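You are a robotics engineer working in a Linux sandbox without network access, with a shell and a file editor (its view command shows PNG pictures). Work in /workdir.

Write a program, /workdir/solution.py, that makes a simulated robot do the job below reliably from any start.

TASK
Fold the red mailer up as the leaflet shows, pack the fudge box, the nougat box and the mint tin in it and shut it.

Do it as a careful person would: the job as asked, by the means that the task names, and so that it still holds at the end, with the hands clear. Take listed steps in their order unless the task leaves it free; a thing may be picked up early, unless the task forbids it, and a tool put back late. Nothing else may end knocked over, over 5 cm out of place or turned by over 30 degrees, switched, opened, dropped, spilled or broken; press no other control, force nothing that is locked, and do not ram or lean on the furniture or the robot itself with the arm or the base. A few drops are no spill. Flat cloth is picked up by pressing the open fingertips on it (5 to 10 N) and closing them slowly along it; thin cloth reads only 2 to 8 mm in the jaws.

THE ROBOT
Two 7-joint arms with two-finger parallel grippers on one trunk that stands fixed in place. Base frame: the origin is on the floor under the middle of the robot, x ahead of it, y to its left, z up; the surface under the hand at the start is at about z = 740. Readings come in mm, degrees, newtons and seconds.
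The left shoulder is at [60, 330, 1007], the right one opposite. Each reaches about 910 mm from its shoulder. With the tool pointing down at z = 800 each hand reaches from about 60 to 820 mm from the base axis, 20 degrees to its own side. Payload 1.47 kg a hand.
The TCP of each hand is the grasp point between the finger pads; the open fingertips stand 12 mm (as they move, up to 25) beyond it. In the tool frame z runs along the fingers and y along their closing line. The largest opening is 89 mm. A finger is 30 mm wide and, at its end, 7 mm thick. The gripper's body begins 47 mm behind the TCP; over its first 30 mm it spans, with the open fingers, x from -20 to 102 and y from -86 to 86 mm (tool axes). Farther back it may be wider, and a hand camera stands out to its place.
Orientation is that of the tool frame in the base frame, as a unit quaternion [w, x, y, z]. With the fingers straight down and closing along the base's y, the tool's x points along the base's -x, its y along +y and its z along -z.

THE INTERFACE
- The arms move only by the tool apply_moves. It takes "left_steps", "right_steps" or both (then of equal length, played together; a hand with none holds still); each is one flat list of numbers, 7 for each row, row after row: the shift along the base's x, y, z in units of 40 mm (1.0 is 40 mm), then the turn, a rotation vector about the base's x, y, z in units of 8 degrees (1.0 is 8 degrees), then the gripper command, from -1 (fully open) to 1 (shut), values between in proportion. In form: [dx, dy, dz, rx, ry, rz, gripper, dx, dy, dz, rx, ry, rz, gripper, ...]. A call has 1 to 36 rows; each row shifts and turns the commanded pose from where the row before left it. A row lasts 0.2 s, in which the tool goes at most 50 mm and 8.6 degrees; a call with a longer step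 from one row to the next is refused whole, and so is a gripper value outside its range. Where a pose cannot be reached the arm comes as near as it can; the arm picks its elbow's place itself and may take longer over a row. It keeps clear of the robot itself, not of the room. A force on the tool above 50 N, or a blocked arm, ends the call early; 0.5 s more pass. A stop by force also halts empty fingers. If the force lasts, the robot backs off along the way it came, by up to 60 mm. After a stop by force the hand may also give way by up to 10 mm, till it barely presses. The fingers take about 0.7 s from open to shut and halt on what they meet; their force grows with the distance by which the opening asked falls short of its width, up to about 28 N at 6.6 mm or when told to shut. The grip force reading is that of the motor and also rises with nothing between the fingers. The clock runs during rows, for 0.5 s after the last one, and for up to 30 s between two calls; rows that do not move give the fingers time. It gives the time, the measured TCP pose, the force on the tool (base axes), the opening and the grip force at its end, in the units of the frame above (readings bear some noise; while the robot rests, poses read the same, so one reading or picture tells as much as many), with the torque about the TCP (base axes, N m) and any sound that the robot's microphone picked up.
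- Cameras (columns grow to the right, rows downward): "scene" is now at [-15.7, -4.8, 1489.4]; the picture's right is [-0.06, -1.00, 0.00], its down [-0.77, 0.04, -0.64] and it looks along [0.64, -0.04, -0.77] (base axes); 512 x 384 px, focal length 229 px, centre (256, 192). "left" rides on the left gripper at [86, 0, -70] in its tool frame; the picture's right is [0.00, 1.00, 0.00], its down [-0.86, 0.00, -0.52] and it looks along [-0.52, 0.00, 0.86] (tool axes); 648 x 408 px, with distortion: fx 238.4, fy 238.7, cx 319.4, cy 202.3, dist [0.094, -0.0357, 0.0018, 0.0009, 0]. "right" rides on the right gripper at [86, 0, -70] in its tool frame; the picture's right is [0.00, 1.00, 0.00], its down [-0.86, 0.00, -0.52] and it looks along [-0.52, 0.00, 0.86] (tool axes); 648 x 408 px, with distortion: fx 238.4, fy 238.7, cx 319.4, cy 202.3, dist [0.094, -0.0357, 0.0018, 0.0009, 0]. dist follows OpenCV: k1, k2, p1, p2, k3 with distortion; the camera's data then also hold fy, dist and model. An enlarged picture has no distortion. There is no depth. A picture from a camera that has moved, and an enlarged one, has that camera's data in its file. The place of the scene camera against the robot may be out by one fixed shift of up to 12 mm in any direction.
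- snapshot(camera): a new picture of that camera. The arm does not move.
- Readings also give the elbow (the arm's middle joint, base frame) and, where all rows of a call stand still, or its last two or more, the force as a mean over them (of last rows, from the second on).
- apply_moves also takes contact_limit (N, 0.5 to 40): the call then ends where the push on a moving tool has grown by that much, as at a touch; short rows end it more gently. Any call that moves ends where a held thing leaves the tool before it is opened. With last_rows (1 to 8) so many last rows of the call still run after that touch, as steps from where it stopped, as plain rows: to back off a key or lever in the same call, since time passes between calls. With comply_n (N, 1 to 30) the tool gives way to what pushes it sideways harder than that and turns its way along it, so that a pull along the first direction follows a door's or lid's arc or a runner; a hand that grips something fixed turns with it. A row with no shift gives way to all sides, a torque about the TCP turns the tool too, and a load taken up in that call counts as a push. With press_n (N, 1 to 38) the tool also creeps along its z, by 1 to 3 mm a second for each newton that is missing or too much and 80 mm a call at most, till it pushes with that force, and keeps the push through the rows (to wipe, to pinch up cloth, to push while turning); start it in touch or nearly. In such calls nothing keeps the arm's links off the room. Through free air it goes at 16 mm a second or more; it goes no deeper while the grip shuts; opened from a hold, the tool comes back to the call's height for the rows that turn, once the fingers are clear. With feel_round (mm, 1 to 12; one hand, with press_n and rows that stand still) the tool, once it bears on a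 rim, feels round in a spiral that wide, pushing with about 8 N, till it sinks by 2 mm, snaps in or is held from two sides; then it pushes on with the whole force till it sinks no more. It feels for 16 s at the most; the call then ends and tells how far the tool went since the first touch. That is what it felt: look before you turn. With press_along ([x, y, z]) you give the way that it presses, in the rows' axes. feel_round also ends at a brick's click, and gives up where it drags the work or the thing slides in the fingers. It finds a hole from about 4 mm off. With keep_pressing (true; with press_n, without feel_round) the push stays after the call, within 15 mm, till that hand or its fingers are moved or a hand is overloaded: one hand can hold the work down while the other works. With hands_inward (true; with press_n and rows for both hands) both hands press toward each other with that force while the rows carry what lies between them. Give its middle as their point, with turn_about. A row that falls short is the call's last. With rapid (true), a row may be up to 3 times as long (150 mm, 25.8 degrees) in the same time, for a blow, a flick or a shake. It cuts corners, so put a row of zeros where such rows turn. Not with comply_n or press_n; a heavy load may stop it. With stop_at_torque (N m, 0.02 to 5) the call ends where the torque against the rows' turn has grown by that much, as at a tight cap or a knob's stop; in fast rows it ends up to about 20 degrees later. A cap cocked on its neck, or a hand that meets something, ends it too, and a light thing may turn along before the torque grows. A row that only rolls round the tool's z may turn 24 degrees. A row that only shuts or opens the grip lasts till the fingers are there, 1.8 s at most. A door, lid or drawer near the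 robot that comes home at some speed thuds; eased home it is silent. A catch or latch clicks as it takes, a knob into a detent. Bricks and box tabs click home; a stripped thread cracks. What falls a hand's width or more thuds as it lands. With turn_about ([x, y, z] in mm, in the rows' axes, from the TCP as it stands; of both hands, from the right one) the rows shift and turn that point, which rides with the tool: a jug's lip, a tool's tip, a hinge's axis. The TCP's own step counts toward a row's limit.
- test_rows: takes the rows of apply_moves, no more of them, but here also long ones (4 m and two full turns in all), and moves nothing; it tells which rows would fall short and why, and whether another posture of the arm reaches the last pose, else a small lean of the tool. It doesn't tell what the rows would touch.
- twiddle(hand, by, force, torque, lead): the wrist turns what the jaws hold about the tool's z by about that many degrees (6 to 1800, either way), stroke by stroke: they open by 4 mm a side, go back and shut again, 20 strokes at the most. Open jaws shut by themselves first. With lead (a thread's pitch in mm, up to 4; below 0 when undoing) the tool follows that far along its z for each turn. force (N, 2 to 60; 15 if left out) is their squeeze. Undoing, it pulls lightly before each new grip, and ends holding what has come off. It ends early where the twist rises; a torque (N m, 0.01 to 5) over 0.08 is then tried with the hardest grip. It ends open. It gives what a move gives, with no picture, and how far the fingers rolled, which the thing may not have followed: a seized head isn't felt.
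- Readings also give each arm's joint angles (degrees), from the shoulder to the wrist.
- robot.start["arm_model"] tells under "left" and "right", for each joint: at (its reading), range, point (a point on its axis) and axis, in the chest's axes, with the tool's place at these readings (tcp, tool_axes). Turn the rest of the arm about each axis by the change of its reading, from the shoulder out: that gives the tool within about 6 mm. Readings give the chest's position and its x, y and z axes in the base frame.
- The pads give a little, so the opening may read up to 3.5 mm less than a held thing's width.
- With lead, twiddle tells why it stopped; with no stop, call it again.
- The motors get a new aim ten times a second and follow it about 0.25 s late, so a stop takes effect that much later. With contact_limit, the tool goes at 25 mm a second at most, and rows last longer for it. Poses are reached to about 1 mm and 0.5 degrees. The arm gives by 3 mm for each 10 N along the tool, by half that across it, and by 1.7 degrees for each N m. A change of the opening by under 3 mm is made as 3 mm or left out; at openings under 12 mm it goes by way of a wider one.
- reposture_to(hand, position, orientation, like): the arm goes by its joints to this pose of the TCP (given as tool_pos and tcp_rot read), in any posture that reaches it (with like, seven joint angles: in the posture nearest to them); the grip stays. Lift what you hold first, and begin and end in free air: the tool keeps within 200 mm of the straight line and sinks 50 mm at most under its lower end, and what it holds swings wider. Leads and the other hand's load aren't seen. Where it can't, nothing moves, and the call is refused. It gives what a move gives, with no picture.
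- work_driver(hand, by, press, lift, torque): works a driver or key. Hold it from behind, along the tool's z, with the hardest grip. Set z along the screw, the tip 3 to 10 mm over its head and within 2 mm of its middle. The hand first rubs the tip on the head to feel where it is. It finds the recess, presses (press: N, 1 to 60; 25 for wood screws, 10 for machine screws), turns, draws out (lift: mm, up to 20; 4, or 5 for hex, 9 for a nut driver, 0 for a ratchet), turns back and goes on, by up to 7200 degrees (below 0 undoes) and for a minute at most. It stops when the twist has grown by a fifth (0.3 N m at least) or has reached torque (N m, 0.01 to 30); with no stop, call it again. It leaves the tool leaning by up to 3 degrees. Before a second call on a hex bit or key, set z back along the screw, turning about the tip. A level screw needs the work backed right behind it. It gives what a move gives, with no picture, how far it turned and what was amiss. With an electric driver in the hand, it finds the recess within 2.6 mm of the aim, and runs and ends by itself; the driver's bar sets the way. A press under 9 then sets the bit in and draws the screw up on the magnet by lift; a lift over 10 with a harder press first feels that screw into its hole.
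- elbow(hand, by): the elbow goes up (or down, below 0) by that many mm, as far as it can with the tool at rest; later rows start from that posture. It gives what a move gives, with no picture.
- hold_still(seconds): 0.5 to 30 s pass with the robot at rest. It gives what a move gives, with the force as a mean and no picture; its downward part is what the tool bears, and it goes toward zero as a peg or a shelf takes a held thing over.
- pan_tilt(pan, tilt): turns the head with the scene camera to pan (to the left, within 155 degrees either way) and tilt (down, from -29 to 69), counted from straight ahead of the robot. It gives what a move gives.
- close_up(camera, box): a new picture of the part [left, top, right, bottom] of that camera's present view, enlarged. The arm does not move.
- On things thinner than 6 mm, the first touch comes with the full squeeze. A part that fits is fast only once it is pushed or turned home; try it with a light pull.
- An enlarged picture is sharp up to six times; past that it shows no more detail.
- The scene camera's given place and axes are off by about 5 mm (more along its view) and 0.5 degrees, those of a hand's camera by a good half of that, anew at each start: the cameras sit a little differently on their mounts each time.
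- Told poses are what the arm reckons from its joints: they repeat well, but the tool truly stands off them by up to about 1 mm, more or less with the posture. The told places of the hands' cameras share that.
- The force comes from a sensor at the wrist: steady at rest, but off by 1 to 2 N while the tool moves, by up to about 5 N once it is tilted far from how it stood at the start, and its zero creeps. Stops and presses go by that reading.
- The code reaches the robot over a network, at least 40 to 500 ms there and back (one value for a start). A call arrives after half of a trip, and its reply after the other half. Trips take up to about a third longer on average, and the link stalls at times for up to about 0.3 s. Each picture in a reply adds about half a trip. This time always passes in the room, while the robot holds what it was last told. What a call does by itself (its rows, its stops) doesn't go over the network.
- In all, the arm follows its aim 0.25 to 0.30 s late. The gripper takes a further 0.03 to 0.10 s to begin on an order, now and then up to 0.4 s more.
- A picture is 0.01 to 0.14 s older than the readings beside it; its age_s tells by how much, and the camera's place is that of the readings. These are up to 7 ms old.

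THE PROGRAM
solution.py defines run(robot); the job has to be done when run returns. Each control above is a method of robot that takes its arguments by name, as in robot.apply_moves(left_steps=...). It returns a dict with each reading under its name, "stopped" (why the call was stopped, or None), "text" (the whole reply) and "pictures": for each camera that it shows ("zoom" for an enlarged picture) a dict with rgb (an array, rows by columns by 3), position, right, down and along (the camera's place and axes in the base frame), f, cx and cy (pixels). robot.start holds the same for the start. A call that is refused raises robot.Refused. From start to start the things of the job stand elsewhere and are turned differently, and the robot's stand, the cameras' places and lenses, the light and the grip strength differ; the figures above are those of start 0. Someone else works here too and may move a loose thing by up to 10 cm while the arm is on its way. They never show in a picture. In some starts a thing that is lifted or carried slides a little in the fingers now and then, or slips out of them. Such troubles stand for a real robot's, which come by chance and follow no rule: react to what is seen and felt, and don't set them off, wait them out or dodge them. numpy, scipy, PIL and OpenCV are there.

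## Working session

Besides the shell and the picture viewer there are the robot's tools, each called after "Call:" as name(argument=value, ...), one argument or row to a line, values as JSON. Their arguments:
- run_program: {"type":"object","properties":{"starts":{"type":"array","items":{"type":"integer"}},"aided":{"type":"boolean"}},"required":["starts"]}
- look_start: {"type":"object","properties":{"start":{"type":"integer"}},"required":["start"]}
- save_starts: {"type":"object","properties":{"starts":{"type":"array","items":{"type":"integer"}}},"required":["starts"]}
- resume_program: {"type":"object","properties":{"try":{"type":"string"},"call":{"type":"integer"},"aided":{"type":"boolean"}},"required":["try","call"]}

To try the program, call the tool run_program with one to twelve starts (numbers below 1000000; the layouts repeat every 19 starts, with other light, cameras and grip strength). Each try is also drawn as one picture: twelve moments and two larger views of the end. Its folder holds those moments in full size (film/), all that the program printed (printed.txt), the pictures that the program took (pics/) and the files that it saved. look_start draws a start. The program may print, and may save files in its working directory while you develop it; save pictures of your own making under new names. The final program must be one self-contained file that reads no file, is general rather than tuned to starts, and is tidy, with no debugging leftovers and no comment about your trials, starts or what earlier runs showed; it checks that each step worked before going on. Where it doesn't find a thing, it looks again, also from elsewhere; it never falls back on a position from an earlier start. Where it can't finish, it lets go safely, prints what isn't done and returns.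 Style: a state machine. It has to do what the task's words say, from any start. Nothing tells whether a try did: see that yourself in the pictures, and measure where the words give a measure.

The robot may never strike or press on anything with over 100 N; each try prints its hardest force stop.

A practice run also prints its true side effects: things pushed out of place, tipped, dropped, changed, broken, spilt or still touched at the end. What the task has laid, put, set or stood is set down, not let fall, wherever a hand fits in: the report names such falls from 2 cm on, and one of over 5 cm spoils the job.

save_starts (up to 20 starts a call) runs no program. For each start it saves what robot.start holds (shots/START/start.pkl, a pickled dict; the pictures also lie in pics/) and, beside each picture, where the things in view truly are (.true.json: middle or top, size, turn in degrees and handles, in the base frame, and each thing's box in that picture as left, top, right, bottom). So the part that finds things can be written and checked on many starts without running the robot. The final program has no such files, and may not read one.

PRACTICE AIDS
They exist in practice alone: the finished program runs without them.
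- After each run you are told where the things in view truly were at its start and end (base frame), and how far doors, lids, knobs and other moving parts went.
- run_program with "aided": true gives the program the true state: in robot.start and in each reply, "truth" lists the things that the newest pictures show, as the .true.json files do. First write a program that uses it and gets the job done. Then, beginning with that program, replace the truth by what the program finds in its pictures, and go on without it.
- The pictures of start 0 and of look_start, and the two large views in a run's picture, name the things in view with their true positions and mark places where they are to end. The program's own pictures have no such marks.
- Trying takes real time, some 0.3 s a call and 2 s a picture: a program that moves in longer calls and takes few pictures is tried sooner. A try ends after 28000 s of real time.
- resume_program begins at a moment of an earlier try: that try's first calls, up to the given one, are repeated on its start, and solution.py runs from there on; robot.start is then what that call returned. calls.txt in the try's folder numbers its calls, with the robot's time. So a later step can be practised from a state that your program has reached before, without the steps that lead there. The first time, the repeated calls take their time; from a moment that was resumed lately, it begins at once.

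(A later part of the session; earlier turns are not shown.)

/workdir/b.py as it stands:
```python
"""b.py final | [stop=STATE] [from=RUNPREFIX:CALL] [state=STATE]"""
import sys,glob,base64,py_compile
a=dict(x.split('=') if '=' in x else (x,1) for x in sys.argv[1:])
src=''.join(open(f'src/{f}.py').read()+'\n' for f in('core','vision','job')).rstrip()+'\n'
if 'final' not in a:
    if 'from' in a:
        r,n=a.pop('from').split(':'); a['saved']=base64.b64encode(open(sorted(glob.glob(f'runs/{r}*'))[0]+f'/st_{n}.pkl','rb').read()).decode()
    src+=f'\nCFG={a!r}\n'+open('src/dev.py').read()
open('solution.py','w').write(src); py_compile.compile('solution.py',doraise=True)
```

```bash
cd /workdir && cat src/vision.py && cat src/dev.py && cat lg.sh
```

```text
# ---------------------------------------------------------------- shapes

CARD = 2.5
HALF_X, HALF_Y, WALL, LID, FLAP = 46.5, 88.0, 58.0, 89.5, 53.0


def band(near, far, half):
    return [(-half, near), (half, near), (half, far), (-half, far)]


def across(half_outline):
    """An outline from its left half."""
    return half_outline + [(x, -y) for x, y in reversed(half_outline)]


def arc(x, y, radius, start, end):
    return [(x + radius * cos(a), y + radius * sin(a)) for a in np.linspace(start, end, 6)]


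def blank_panels():
    """name: (parent, a point of its crease, the way it lies from there, outline), in the flat blank's frame:
    origin under the floor's middle, X toward the lid, Y to the left."""
    ear = [(49.5, 85), (102, 85), (102, 102), (87, 127.5), (49.5, 127.5)]
    wing = [(188.5, 77), (172, 126), (144, 126), (133, 119), (123, 110), (115, 99), (110, 88), (107, 77)]
    panels = {
        "floor": (None, (0, 0), (1, 0), band(-HALF_Y, HALF_Y, HALF_X)),
        "front wall": ("floor", (-HALF_X, 0), (-1, 0),
                       across([(-HALF_X, 85.3), (-104.5, 85.3)] + arc(-104.5, 0, 10, 90, 15))),
        "back wall": ("floor", (HALF_X, 0), (1, 0), across([(HALF_X, 85.3), (104.5, 85.3)])),
        "lid": ("back wall", (104.5, 0), (1, 0), across([(104.5, 77.5), (194, 77.5)])),
        "flap": ("lid", (194, 0), (1, 0), across([(194, 72.5)] + arc(226, 51.5, 21, 90, 0))),
    }
    for side, sign in (("left", 1), ("right", -1)):
        for name, parent, crease, outline in (
                ("front ear", "front wall", 85, [(-x, y) for x, y in ear]),
                ("back ear", "back wall", 85, ear),
                ("outer wall", "floor", HALF_Y, band(HALF_Y, 146.5, 48)),
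                ("wall top", side + " outer wall", 146.5, band(146.5, 153, 44)),
                ("inner wall", side + " wall top", 153, [(-44, 153), (44, 153), (41, 209.5), (-41, 209.5)]),
                ("wing", "lid", 77, wing)):
            panels[f"{side} {name}"] = (parent, (0, sign * crease), (0, sign), [(x, sign * y) for x, y in outline])
    return panels


PANELS = blank_panels()


def placed(state):
    return Frame((state["x"], state["y"], state["z"]), rot("z", state["yaw"]))


def anticlockwise(outline):
    outline = np.array(outline, float)
    return outline if cv2.contourArea(outline.astype(np.float32), True) > 0 else outline[::-1]


def mailer_faces(state):
    """Both faces of each panel, with the creases at the state's angles, in the base frame."""
    frames, faces = {None: placed(state)}, []
    for name, (parent, crease, (x, y), outline) in PANELS.items():
        frames[name] = frames[parent].turned((y, -x, 0), state.get(name, 0.0), (*crease, CARD / 2))
        flat = np.pad(anticlockwise(outline), ((0, 0), (0, 1)))
        faces += [frames[name].out(flat + (0, 0, CARD)), frames[name].out(flat[::-1])]
    return faces


def block_faces(size, frame):
    """The faces of a block that stands on the frame's origin."""
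    foot = np.pad(np.array(band(-size[1] / 2, size[1] / 2, size[0] / 2)), ((0, 0), (0, 1)))
    top = foot + (0, 0, size[2])
    sides = [np.array([foot[k - 1], foot[k], top[k], top[k - 1]]) for k in range(4)]
    return [frame.out(face) for face in [top, foot[::-1]] + sides]


# ---------------------------------------------------------------- seeing

# A tint weighs red, green and blue so that the sum is positive on that colour alone.
RED, GREEN, BLUE = (1.0, -2.45, 0.8), (-0.7, 1.0, -0.42), (-0.3, -0.6, 1.0)
MOUNT = ("shift right", "shift down", "shift along", "turn right", "turn down", "turn along")


class View:
    def __init__(self, camera, picture):
        self.camera = camera
        self.rgb = cv2.GaussianBlur(np.asarray(picture["rgb"], np.float32) + 3, (0, 0), 0.7)
        self.position = np.array(picture["position"], float)
        self.axes = np.array([picture["right"], picture["down"], picture["along"]], float).T
        self.focal = np.array([picture["f"], picture.get("fy", picture["f"])], float)
        self.centre = np.array([picture["cx"], picture["cy"]], float) - 0.5
        self.distortion = picture.get("dist", np.zeros(5))

    def project(self, points, state):
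        """Pixels of base-frame points, with the camera set on its mount as the state has it."""
        mount = np.array([state.get((self.camera, name), 0.0) for name in MOUNT])
        axes = self.axes @ Rotation.from_rotvec(np.radians(mount[3:])).as_matrix()
        local = (points - self.position - self.axes @ mount[:3]) @ axes
        depth = np.maximum(local[..., 2], 1.0)
        x, y = local[..., 0] / depth, local[..., 1] / depth
        k1, k2, p1, p2, k3 = self.distortion
        r2 = np.minimum(x * x + y * y, 2.8)
        radial = 1 + r2 * (k1 + r2 * (k2 + r2 * k3))
        bent = [x * radial + 2 * p1 * x * y + p2 * (r2 + 2 * x * x), y * radial + 2 * p2 * x * y + p1 * (r2 + 2 * y * y)]
        return np.clip(np.stack(bent, -1) * self.focal + self.centre, -5000, 5000)

    def level(self, tint):
        return self.rgb @ np.array(tint, np.float32)


def sample(image, pixels):
    """The image at a table of pixels; NaN outside it."""
    pixels = pixels.astype(np.float32)
    return cv2.remap(image.astype(np.float32), pixels[..., 0], pixels[..., 1], cv2.INTER_LINEAR,
                     borderMode=cv2.BORDER_CONSTANT, borderValue=(np.nan,) * 3)


def rim_weights(faces, spacing=5.0):
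    """Points round the faces as a mix of their corners, and each point's face."""
    total, rows, owners, first = sum(map(len, faces)), [], [], 0
    for index, face in enumerate(faces):
        for k in range(len(face)):
            count = max(1, round(np.linalg.norm(face[k] - face[k - 1]) / spacing))
            part = (np.arange(count) + 0.5) / count
            mix = np.zeros((count, total))
            mix[:, first + (k - 1) % len(face)], mix[:, first + k] = 1 - part, part
            rows.append(mix)
            owners += [index] * count
        first += len(face)
    return np.vstack(rows), np.array(owners)


def covering(view, pixels, owners):
    """1 where the faces with these rim pixels lie in the picture."""
    covered = np.zeros(view.rgb.shape[:2], np.float32)
    for index in np.unique(owners):
        cv2.fillPoly(covered, [np.round(pixels[owners == index] * 8).astype(np.int32)], 1, shift=3)
    return covered


def outline(view, state, faces, mix, owners):
    """Which rim points lie on the shape's outline in this view: their indices, pixels and outward normals."""
    corners = np.vstack(faces)
    pixels = view.project(mix @ corners, state)
    starts = np.cumsum([0] + [len(face) for face in faces])
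    edges = np.vstack([np.roll(face, -1, 0) - face for face in faces])
    leaving = np.argmax((mix > 0) & (mix[:, np.concatenate(
        [np.roll(np.arange(a, b), -1) for a, b in zip(starts, starts[1:])])] > 0), 1)
    tangent = view.project(mix @ corners + 0.01 * edges[leaving], state) - pixels
    normals = tangent[:, ::-1] * (-1, 1) / (np.linalg.norm(tangent, axis=1, keepdims=True) + 1e-9)
    facing = np.array([cv2.contourArea(pixels[owners == k].astype(np.float32), True) < 0 for k in range(len(faces))])[owners]
    beyond = sample(covering(view, pixels, owners), pixels[:, None] + normals[:, None] * np.array([[2.0], [3.5]]))
    chosen = np.flatnonzero(facing & (beyond.max(1) < 0.3))
    return chosen, pixels[chosen], normals[chosen]


def edge_offsets(view, tint, pixels, normals, reach):
    """How far along each normal the tint ends; NaN where it doesn't within reach."""
    steps = np.arange(-reach - 2.5, reach + 2.6, 0.5)
    line = pixels[:, None] + normals[:, None] * steps[:, None]
    level = sample(view.level(tint), line)
    drop = np.nan_to_num(level[:, 4:-6] - level[:, 6:-4])
    where = steps[5:-5]
    ends = (level[:, 1:-9] > 0) & (level[:, 9:-1] < 0)
    best = np.argmax(np.where(ends, drop / (1 + (where / reach) ** 2), -1), 1)
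    rows = np.arange(len(pixels))
    before, peak, after = (drop[rows, np.clip(best + k, 0, len(where) - 1)] for k in (-1, 0, 1))
    fine = np.clip(0.25 * (after - before) / np.maximum(2 * peak - before - after, 1e-6), -0.5, 0.5)
    return np.where(ends[rows, best] & (peak > 0), where[best] + fine, np.nan)


def fit(views, shape, tint, guess, spread, reaches=(14, 10, 7, 5, 3, 3)):
    """Fit shape(state) to the outline of the tinted area. Only the entries in `spread` change.

    Returns the state and the share of its outline that the pictures confirm.
    """
    names, widths = list(spread), np.array(list(spread.values()), float)
    mix, owners = rim_weights(shape(guess))

    def state_at(values):
        return {**guess, **{name: guess.get(name, 0.0) + change for name, change in zip(names, values * widths)}}

    values, share = np.zeros(len(names)), 0.0
    for reach in reaches:
        state = state_at(values)
        faces, matches, total = shape(state), [], 0
        for view in views:
            chosen, pixels, normals = outline(view, state, faces, mix, owners)
            if len(chosen):
                offsets = edge_offsets(view, tint, pixels, normals, reach)
                found = np.isfinite(offsets)
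                total += len(chosen)
                matches.append((view, mix[chosen[found]], normals[found],
                                (pixels * normals).sum(1)[found] + offsets[found]))
        if sum(len(match[1]) for match in matches) < 12:
            return guess, 0.0

        def misses(at):
            trial = state_at(at)
            corners = np.vstack(shape(trial))
            return np.concatenate([(view.project(rows @ corners, trial) * normals).sum(1) - target
                                   for view, rows, normals, target in matches])

        miss = misses(values)
        slopes = np.array([misses(values + 0.01 * unit) - miss for unit in np.eye(len(names))]).T / 0.01
        step = np.zeros(len(names))
        for _ in range(6):
            weights = 0.5 / (1 + ((miss + slopes @ step) / (0.3 * reach)) ** 2) ** 2
            step = -np.linalg.solve(slopes.T @ (slopes * weights[:, None]) + np.eye(len(names)),
                                    slopes.T @ (weights * miss) + values)
        values = values + step
        share = np.sum(np.abs(miss + slopes @ step) < 1.5) / total
    return state_at(values), share


def scan(views, fields, state, inside, rims, reach, step, yaws):
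    """Slide points (in the state's frame) over the fields, round the state's place.

    Returns the state where the mean inside most exceeds that along every rim, and by how much. A rim is
    given at several heights, and its lowest reading counts.
    """
    shifts = np.stack(np.meshgrid(*(np.arange(-r, r + 1, step) for r in reach), [0.0]), -1).reshape(-1, 1, 3)
    best = (-np.inf, state)
    for yaw in yaws:
        def mean(layers, merge):
            seen = [sample(field, view.project(places + shifts, state)) for view, field in zip(views, fields)
                    for places in placed({**state, "yaw": yaw}).out(layers)]
            return np.nan_to_num(merge.reduce(seen)).mean(1)

        scores = mean([inside], np.fmax) - np.max([mean(rim, np.fmin) for rim in rims] or [0], 0)
        k = int(np.argmax(scores))
        if scores[k] > best[0]:
            best = (scores[k], {**state, "x": state["x"] + shifts[k, 0, 0], "y": state["y"] + shifts[k, 0, 1], "yaw": yaw})
    return best[1], best[0]


def search_mailer(views, state, reach, turn):
    """Where the mailer, folded as in the state, lies wholly on red."""
    faces = mailer_faces({**state, "x": 0, "y": 0, "z": 0, "yaw": 0})[::2]
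    mix, owners = rim_weights(faces, 40.0)
    points = 0.8 * mix @ np.vstack(faces) + 0.2 * np.array([faces[k].mean(0) for k in owners])
    fields = [cv2.GaussianBlur((view.level(RED) > 0).astype(np.float32), (0, 0), 1) for view in views]
    state, _ = scan(views, fields, state, points, [], reach, 14, state["yaw"] + np.arange(-turn, turn + 1, 8))
    return scan(views, fields, state, points, [], (16, 16), 4, state["yaw"] + np.arange(-8, 9, 2))


def bent(crease, angle):
    """A state's entries for a crease at that angle. A side lies flat, hangs open half rolled, or is shut."""
    if "outer wall" not in crease:
        return {crease: angle}
    upper = 0.0 if angle < 18 else 55.0 if angle < 76 else 90.0
    return {crease: angle, crease.replace("outer wall", "wall top"): upper, crease.replace("outer", "inner"): upper}


def likeliest_bend(views, state, crease, angles):
    """The state with that crease at the angle at which the mailer's shape best covers the red in the pictures."""
    costs, reds = [], [view.level(RED) > 0 for view in views]
    for angle in angles:
        faces, cost = mailer_faces({**state, **bent(crease, angle)}), 0.0
        mix, owners = rim_weights(faces, 15.0)
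        for view, red in zip(views, reds):
            covered = covering(view, view.project(mix @ np.vstack(faces), state), owners)
            cost += 0.5 * np.sum(covered[~red]) - np.sum(covered[red])
        costs.append(cost + 2.5 * abs(angle - state[crease]))
    return {**state, **bent(crease, float(angles[int(np.argmin(costs))]))}


class Item:
    """A thing to pack; its tint is None if it is cream, which is merely paler than the wood."""

    def __init__(self, name, size, tint, slot):
        self.name, self.size, self.tint, self.slot = name, size, tint, slot
        self.state = None
        length, width, height = size
        self.inside = np.array([(x, y, height) for x in np.linspace(-1, 1, 5) * (length / 2 - 5)
                                for y in np.linspace(-1, 1, 3) * (width / 2 - 5)])
        steps = np.linspace(-0.4, 0.4, 4)
        self.rims = [[[(sign * (length / 2 + 8), k * width, z) for k in steps] for z in (0, height)] for sign in (1, -1)]
        self.rims += [[[(k * length, sign * (width / 2 + 8), z) for k in steps] for z in (0, height)] for sign in (1, -1)]

    def field(self, view):
        """About 1 higher on this item's colour than on what may surround it."""
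        if self.tint:
            return np.clip(0.5 + 25 * view.level(self.tint) / view.rgb.sum(2), 0, 1)
        paleness = np.log(view.rgb[..., 2] / view.rgb[..., 0])
        other = (view.level(GREEN) > 0) | (paleness > -0.2) | (view.rgb.sum(2) < 150)
        other = cv2.dilate(other.astype(np.uint8), np.ones((3, 3))) > 0
        wood = np.median(paleness[~other & (view.level(RED) < 0)])
        return np.where(other, 0, np.maximum(paleness - wood, -0.1) / 0.25)

    def search(self, views, around, reach):
        """Find the item within `reach` of the state `around`, which also gives the height that it stands at."""
        found = []
        for view in views:
            field = [cv2.GaussianBlur(self.field(view), (0, 0), 1)]
            state, _ = scan([view], field, around, self.inside, self.rims, reach, 7, np.arange(-90, 90, 12))
            state, score = scan([view], field, state, self.inside, self.rims, (8, 8), 2, state["yaw"] + np.arange(-9, 10, 3))
            if score > 0.25:
                state, share = fit([view], lambda at: block_faces(self.size, placed(at)), self.contrast(view, state, placed(state)),
                                   state, {"x": 4, "y": 4, "yaw": 6}, (6, 4, 3, 3))
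                found += [(min(score, 0.8) * share, state)] if share > (0.3 if self.tint else 0.5) else []
        if found:
            self.state = max(found, key=lambda entry: entry[0])[1]
        return bool(found)

    def contrast(self, view, state, frame):
        """The tint that tells the item, standing on that frame, from what surrounds it."""
        def colour(points):
            seen = sample(view.rgb, view.project(frame.out(points), state)[None])[0]
            middle = np.nanmedian(seen / np.linalg.norm(seen, axis=1, keepdims=True), 0)
            return middle / np.linalg.norm(middle)

        return colour(self.inside) - colour(np.reshape(self.rims, (-1, 3)))

# ================================================================ DEV ONLY
import json, time, pickle, base64
np.set_printoptions(suppress=True, linewidth=200)
def log(*a):
    open('log.txt','a').write(' '.join(str(np.round(x,1)) if isinstance(x,(np.ndarray,float)) else str(x) for x in a)+'\n')
def hand_boxes(op):
    t=tip_length(op); w=52+34*op/89; B=[]
    for s in (1,-1):
        for x,y0,y1,z0,z1 in ((15.5,op/2,op/2+6,t-40,t),(8.5,op/2,op/2+13,t-55,t-8.5),(17,max(op/2-5,0),w,-80,t-58),(12,op/2,op/2+26,t-60,t-44)):
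            B.append(((-x,min(s*y0,s*y1),z0),(x,max(s*y0,s*y1),z1)))
    B+=[((-20,-50,-77),(20,50,-47)),((-37,-50,-150),(37,50,-77)),((68,-22,-105),(103,22,-62)),((36,-15,-128),(90,15,-100)),((-56,-25,-120),(-32,25,-80)),((-42,-42,-290),(42,42,-150))]
    return np.array(B,float)
def box_pts(B,st=7):
    P=[]
    for lo,hi in B:
        g=[np.linspace(a,b,max(2,int((b-a)/st)+1)) for a,b in zip(lo,hi)]
        G=np.stack(np.meshgrid(*g,indexing='ij'),-1).reshape(-1,3)
        P.append(G[(np.isclose(G,lo)|np.isclose(G,hi)).sum(1)>=2])
    return np.vstack(P)
def box_dist(P,B):
    d=np.maximum(B[None,:,0]-P[:,None],P[:,None]-B[None,:,1])
    return (np.linalg.norm(np.maximum(d,0),axis=2)+np.minimum(d.max(2),0)).min()
def hand_gap(a,b):
    Ba,Bb=hand_boxes(a[2]),hand_boxes(b[2])
    return min(box_dist((box_pts(Ba)@a[1].T+a[0]-b[0])@b[1],Bb),box_dist((box_pts(Bb)@b[1].T+b[0]-a[0])@a[1],Ba))
class Spy:
    def __init__(s,r):
        s.r=r; s.n=0; s.start=r.start; s.Refused=r.Refused; s.T={}; s.new={}; s.take(r.start); s.clock=0
    def take(s,rep):
        if rep.get('truth'):
            s.new={t['name']:t for t in rep['truth']}; s.T.update(s.new)
        s.clock=rep.get('clock',getattr(s,'clock',0))
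    def __getattr__(s,k):
        f=getattr(s.r,k)
        def g(**kw):
            rep=f(**kw); s.n+=1; s.take(rep)
            if rep.get('stopped') and 'contact_limit' not in kw: log(f'#{s.n} STOP',str(rep['stopped'])[:90])
            for l in rep.get('text','').split('\n'):
                if 'sound' in l or 'click' in l or 'thud' in l or ('reach' in l and 'joints allow' not in l): log(f'#{s.n}',l[:200])
            for h in ('left','right'):
                q=rep.get(h+'_joint angles')
                if q is not None and k=='apply_moves' and h+'_steps' in kw:
                    q=np.array(q); m=np.minimum(q-np.array([-175,-116,-175,-3,-175,-95,-175]),np.array([175,118,175,181,175,178,175])-q)
                    open('q.txt','a').write(f'{s.n} {h} {np.round(q).astype(int).tolist()}\n')
                    if m.min()<12: log(f'#{s.n} JOINT',h,np.round(q).astype(int))
            return rep
        return g
    def angles(s):
        return ' '.join(f"{''.join(w[0] for w in n.split()[2:]) if n!='red mailer lid' else 'lid'}={t['now']:.0f}" for n,t in sorted(s.new.items()) if 'now' in t)
_play=Arms.play
def play(self,marks,touch):
    cur={h:(h.position,h.axes,h.opening) for h in self.hands}; g=1e9
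    for m in marks[::2]+marks[-1:]:
        cur.update(m); g=min(g,hand_gap(*cur.values()))
    if g<8: log(f'#{self.robot.n+1} HAND GAP',float(g))
    if g<-5: raise Trouble('hands would collide')
    return _play(self,marks,touch)
Arms.play=play

STATES='survey find_edge align raise_front_wall raise_back_wall make_room fold_left_ears fold_right_ears right_back_wall fold_right_side fold_left_side check_sides pack fold_flap fold_wings shut_lid'.split()
class Halt(Exception): pass
def dump(J):
    fr=lambda f:None if f is None else (f.origin,f.axes)
    return dict(mailer=J.mailer,items=[i.state for i in J.items],packed=[J.items.index(i) for i in J.packed],bench=fr(J.bench),held_at=fr(J.held_at),
                holder=J.holder and J.holder.name,rest=J.rest_angle,lean=J.lean,cmd=[(h.position,h.axes,h.opening) for h in J.arms.hands])
def restore(J,d):
    J.mailer=d['mailer']; J.packed=[J.items[k] for k in d['packed']]; J.rest_angle=d['rest']; J.lean=d['lean']
    for i,s in zip(J.items,d['items']): i.state=s
    J.bench=d['bench'] and Frame(*d['bench']); J.held_at=d['held_at'] and Frame(*d['held_at']); J.holder=d['holder'] and getattr(J,d['holder'])
    for h,c in zip(J.arms.hands,d['cmd']): h.position,h.axes,h.opening=c
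def wrap_state(name):
    f=getattr(Job,name)
    def g(J):
        r=J.robot
        if name==CFG.get('stop') : raise Halt
        log(f'== #{r.n} {name} t={r.clock:.0f}'); pickle.dump((name,r.n,dump(J)),open(f'st_{r.n}.pkl','wb'))
        try: return f(J)
        except Exception as e: log(f'#{r.n} FAIL',repr(e)[:200]); raise
    setattr(Job,name,g)
for n in STATES: wrap_state(n)
short=lambda n:''.join(w[0] for w in n.split()) if ' ' in n else n
def tname(c): return 'red mailer '+{'flap':'tuck flap','left wing':'left lid wing','right wing':'right lid wing'}.get(c,c)
_snap=Job.snap
def snap(J,cam):
    v=_snap(J,cam); v.n=J.robot.n; v.truth=dict(J.robot.new)
    pickle.dump((cam,v.truth,J.mailer),open(f'v_{v.n}.pkl','wb')); return v
Job.snap=snap
_measure=Job.measure
def measure(J,guess,creases):
    t0=time.process_time(); s,share=_measure(J,guess,creases); T={k:v for w in J.views for k,v in w.truth.items()}; m=T.get('red mailer')
    pickle.dump(([v.n for v in J.views],guess,creases,s,share,T),open(f'm_{J.robot.n}.pkl','wb'))
    e=f"err({s['x']-m['centre'][0]:.1f},{s['y']-m['centre'][1]:.1f},{(s['yaw']-m['yaw'])%360-90 if True else 0:.1f})" if m else ''
    log(f"#{J.robot.n} look ({s['x']:.0f},{s['y']:.0f},{s['yaw']:.1f}) sh={share:.2f} {e}",*[f"{short(c)}={s.get(c,0):.0f}"+(f"/{T[tname(c)]['now']:.0f}" if tname(c) in T else '') for c in creases],
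        '|',*[f"{short(c)}~{s.get(c,0):.0f}/{T[tname(c)]['now']:.0f}" for c in PANELS if c not in creases and c!='floor' and tname(c) in T and abs(s.get(c,0)-T[tname(c)]['now'])>4],f'{time.process_time()-t0:.1f}s')
    return s,share
Job.measure=measure
_search=Item.search
def search(it,views,around,reach):
    ok=_search(it,views,around,reach); t={k:v for w in views for k,v in w.truth.items()}.get(it.name); s=it.state
    pickle.dump(([v.n for v in views],it.name,around,reach,ok,s,t),open(f'i_{views[-1].n}_{it.name[:4]}.pkl','wb'))
    log(f'#{views[-1].n} item',it.name,ok,*([f"({s['x']:.0f},{s['y']:.0f},{s['yaw']:.0f})"] if ok else []),*([f"err({s['x']-t['centre'][0]:.1f},{s['y']-t['centre'][1]:.1f},{(s['yaw']-t['yaw']+90)%180-90:.1f}) z={t['centre'][2]} tilt={t.get('tilt')}"] if ok and t else [t and t['centre']]))
    return ok
Item.search=search
_press=Job.press
def press(J,hand,pose,by,frame=None):
    try: _press(J,hand,pose,by,frame)
    finally: log(f'#{J.robot.n} press',hand.name,J.arms.force(hand,J.box),'z',J.arms.tip(hand,frame or J.box,pose.offset)[2]-pose.point[2])
Job.press=press
_carry=Job.carry
def carry(J,item,frame,**o):
    h=J.load[0]; t=None
    try: t=_carry(J,item,frame,**o); return t
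    finally:
        if t is not False or o.get('step')in(10,2.5): log(f'#{J.robot.n} carry',h.name,'touch',t,'grip',float(J.arms.read(h,'grasp_force')),float(J.arms.read(h,'opening')),'tip',J.arms.tip(h,J.box))
Job.carry=carry
_lr=Job.leaves_room
def leaves_room(J,item):
    r=_lr(J,item); x,y,_=J.box.into(block_faces(item.size,placed(item.state))[0]).T
    log(f'#{J.robot.n} room',item.name,r,np.array([x.min(),x.max(),y.min(),y.max()])); return r
Job.leaves_room=leaves_room
_settle=Arms.settle
def settle(A,hand,frame,pose):
    e=A.read(hand,'tool_pos')-hand.position; a=turn_between(hand.axes,from_quat(A.read(hand,'tcp_rot')))
    if np.linalg.norm(e)>1.2 or np.linalg.norm(a)>0.8: log(f'#{A.robot.n} drift',hand.name,e,a)
    _settle(A,hand,frame,pose)
Arms.settle=settle
_wait=Arms.wait
def wait(A,seconds):
    _wait(A,seconds)
    if CFG.get('spy'):
        r=A.robot; f=[A.read(h,'ft_force') for h in A.hands]; r.snapshot(camera=CFG['spy']); log(f'#{r.n} held',*f,*[A.read(h,'opening') for h in A.hands],r.angles())
Arms.wait=wait
_grip=Arms.grip
def grip(A,hand,opening):
    o=_grip(A,hand,opening)
    if CFG.get('spy'):
        r=A.robot; f=A.read(hand,'ft_force'); g=float(A.read(hand,'grasp_force')); r.snapshot(camera=hand.name); log(f'#{r.n} grip',hand.name,opening,o,g,f,r.angles())
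    return o
Arms.grip=grip
def run(robot):
    S=Spy(robot); state='survey'
    if CFG.get('peek') and robot.start['clock']>1:
        for c in ('scene','left','right'): S.snapshot(camera=c)
        for t in S.T.values(): log(json.dumps(t))
        log(*[robot.start.get(k) for k in ('right_tool_pos','right_tcp_rot','right_ft_force','left_tool_pos','text')])
        return
    J=Job(S)
    if CFG.get('saved'):
        state,S.n,d=pickle.loads(base64.b64decode(CFG['saved'])); restore(J,d)
    try: J.run(CFG.get('state') or state)
    except Halt: pass
    log(f'END #{S.n} t={S.clock:.0f}',S.angles())
d=runs/$1; [ -d $d ] || d=$(ls -d runs/${1:-*}* | tail -1); echo $d; cat $d/log.txt | tr -s ' ' | grep -v 'left the tool' | cut -c1-220 | sed -n "${2:-1},\$p"; tail -4 $d/printed.txt
```

```bash
cd /workdir && python3 b.py spy=scene && (timeout 560 python3 sim.py 2>&1 | tail -60)
```

```text
0 [497. -38.] 651s 
1 [337.   0.] 679s find_edge l q4=168 | align l q4=170 | align r q4=170 | raise_front_wall l q3=175 | make_room l q3=175 | pack r q7=-175
2 [540.   0.] 643s 
3 [484. -37.] 662s 
4 [447.  -1.] 662s 
5 [550.   0.] 644s raise_back_wall r q4=42
6 [340. 107.] 681s find_edge l q4=168 | align l q4=171 | align r q3=175 | raise_back_wall r q3=175 | make_room r q3=172 | pack r q7=-175
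7 [460.  83.] 657s 
8 [387. -21.] 680s align r q4=166 | raise_front_wall l q3=175 | raise_back_wall l q3=174 | make_room l q3=169
9 [432. 111.] 678s fold_left_side l q7=-170
10 [492. 111.] 657s fold_left_side l q7=-171
11 [334.  96.] 681s find_edge l q4=167 | align l q4=172 | raise_back_wall r q3=175 | make_room r q3=175 | pack l q7=-175 | pack r q7=-175
12 [ 500. -133.] 652s fold_right_side r q7=-171 | pack r q7=-171
13 [450.  21.] 666s 
14 [387.   1.] 673s align l q3=169 | raise_front_wall r q3=175 | raise_back_wall r q3=170 | make_room r q3=169
15 [484.  55.] 651s 
16 [392. -74.] 672s raise_back_wall l q3=174 | fold_right_side r q7=-175
17 [340.   0.] 680s find_edge r q3=175 | align l q4=166 | align r q3=175 | raise_front_wall l q3=175 | make_room l q3=175 | pack r q7=-175
18 [450.  32.] 656s 
```

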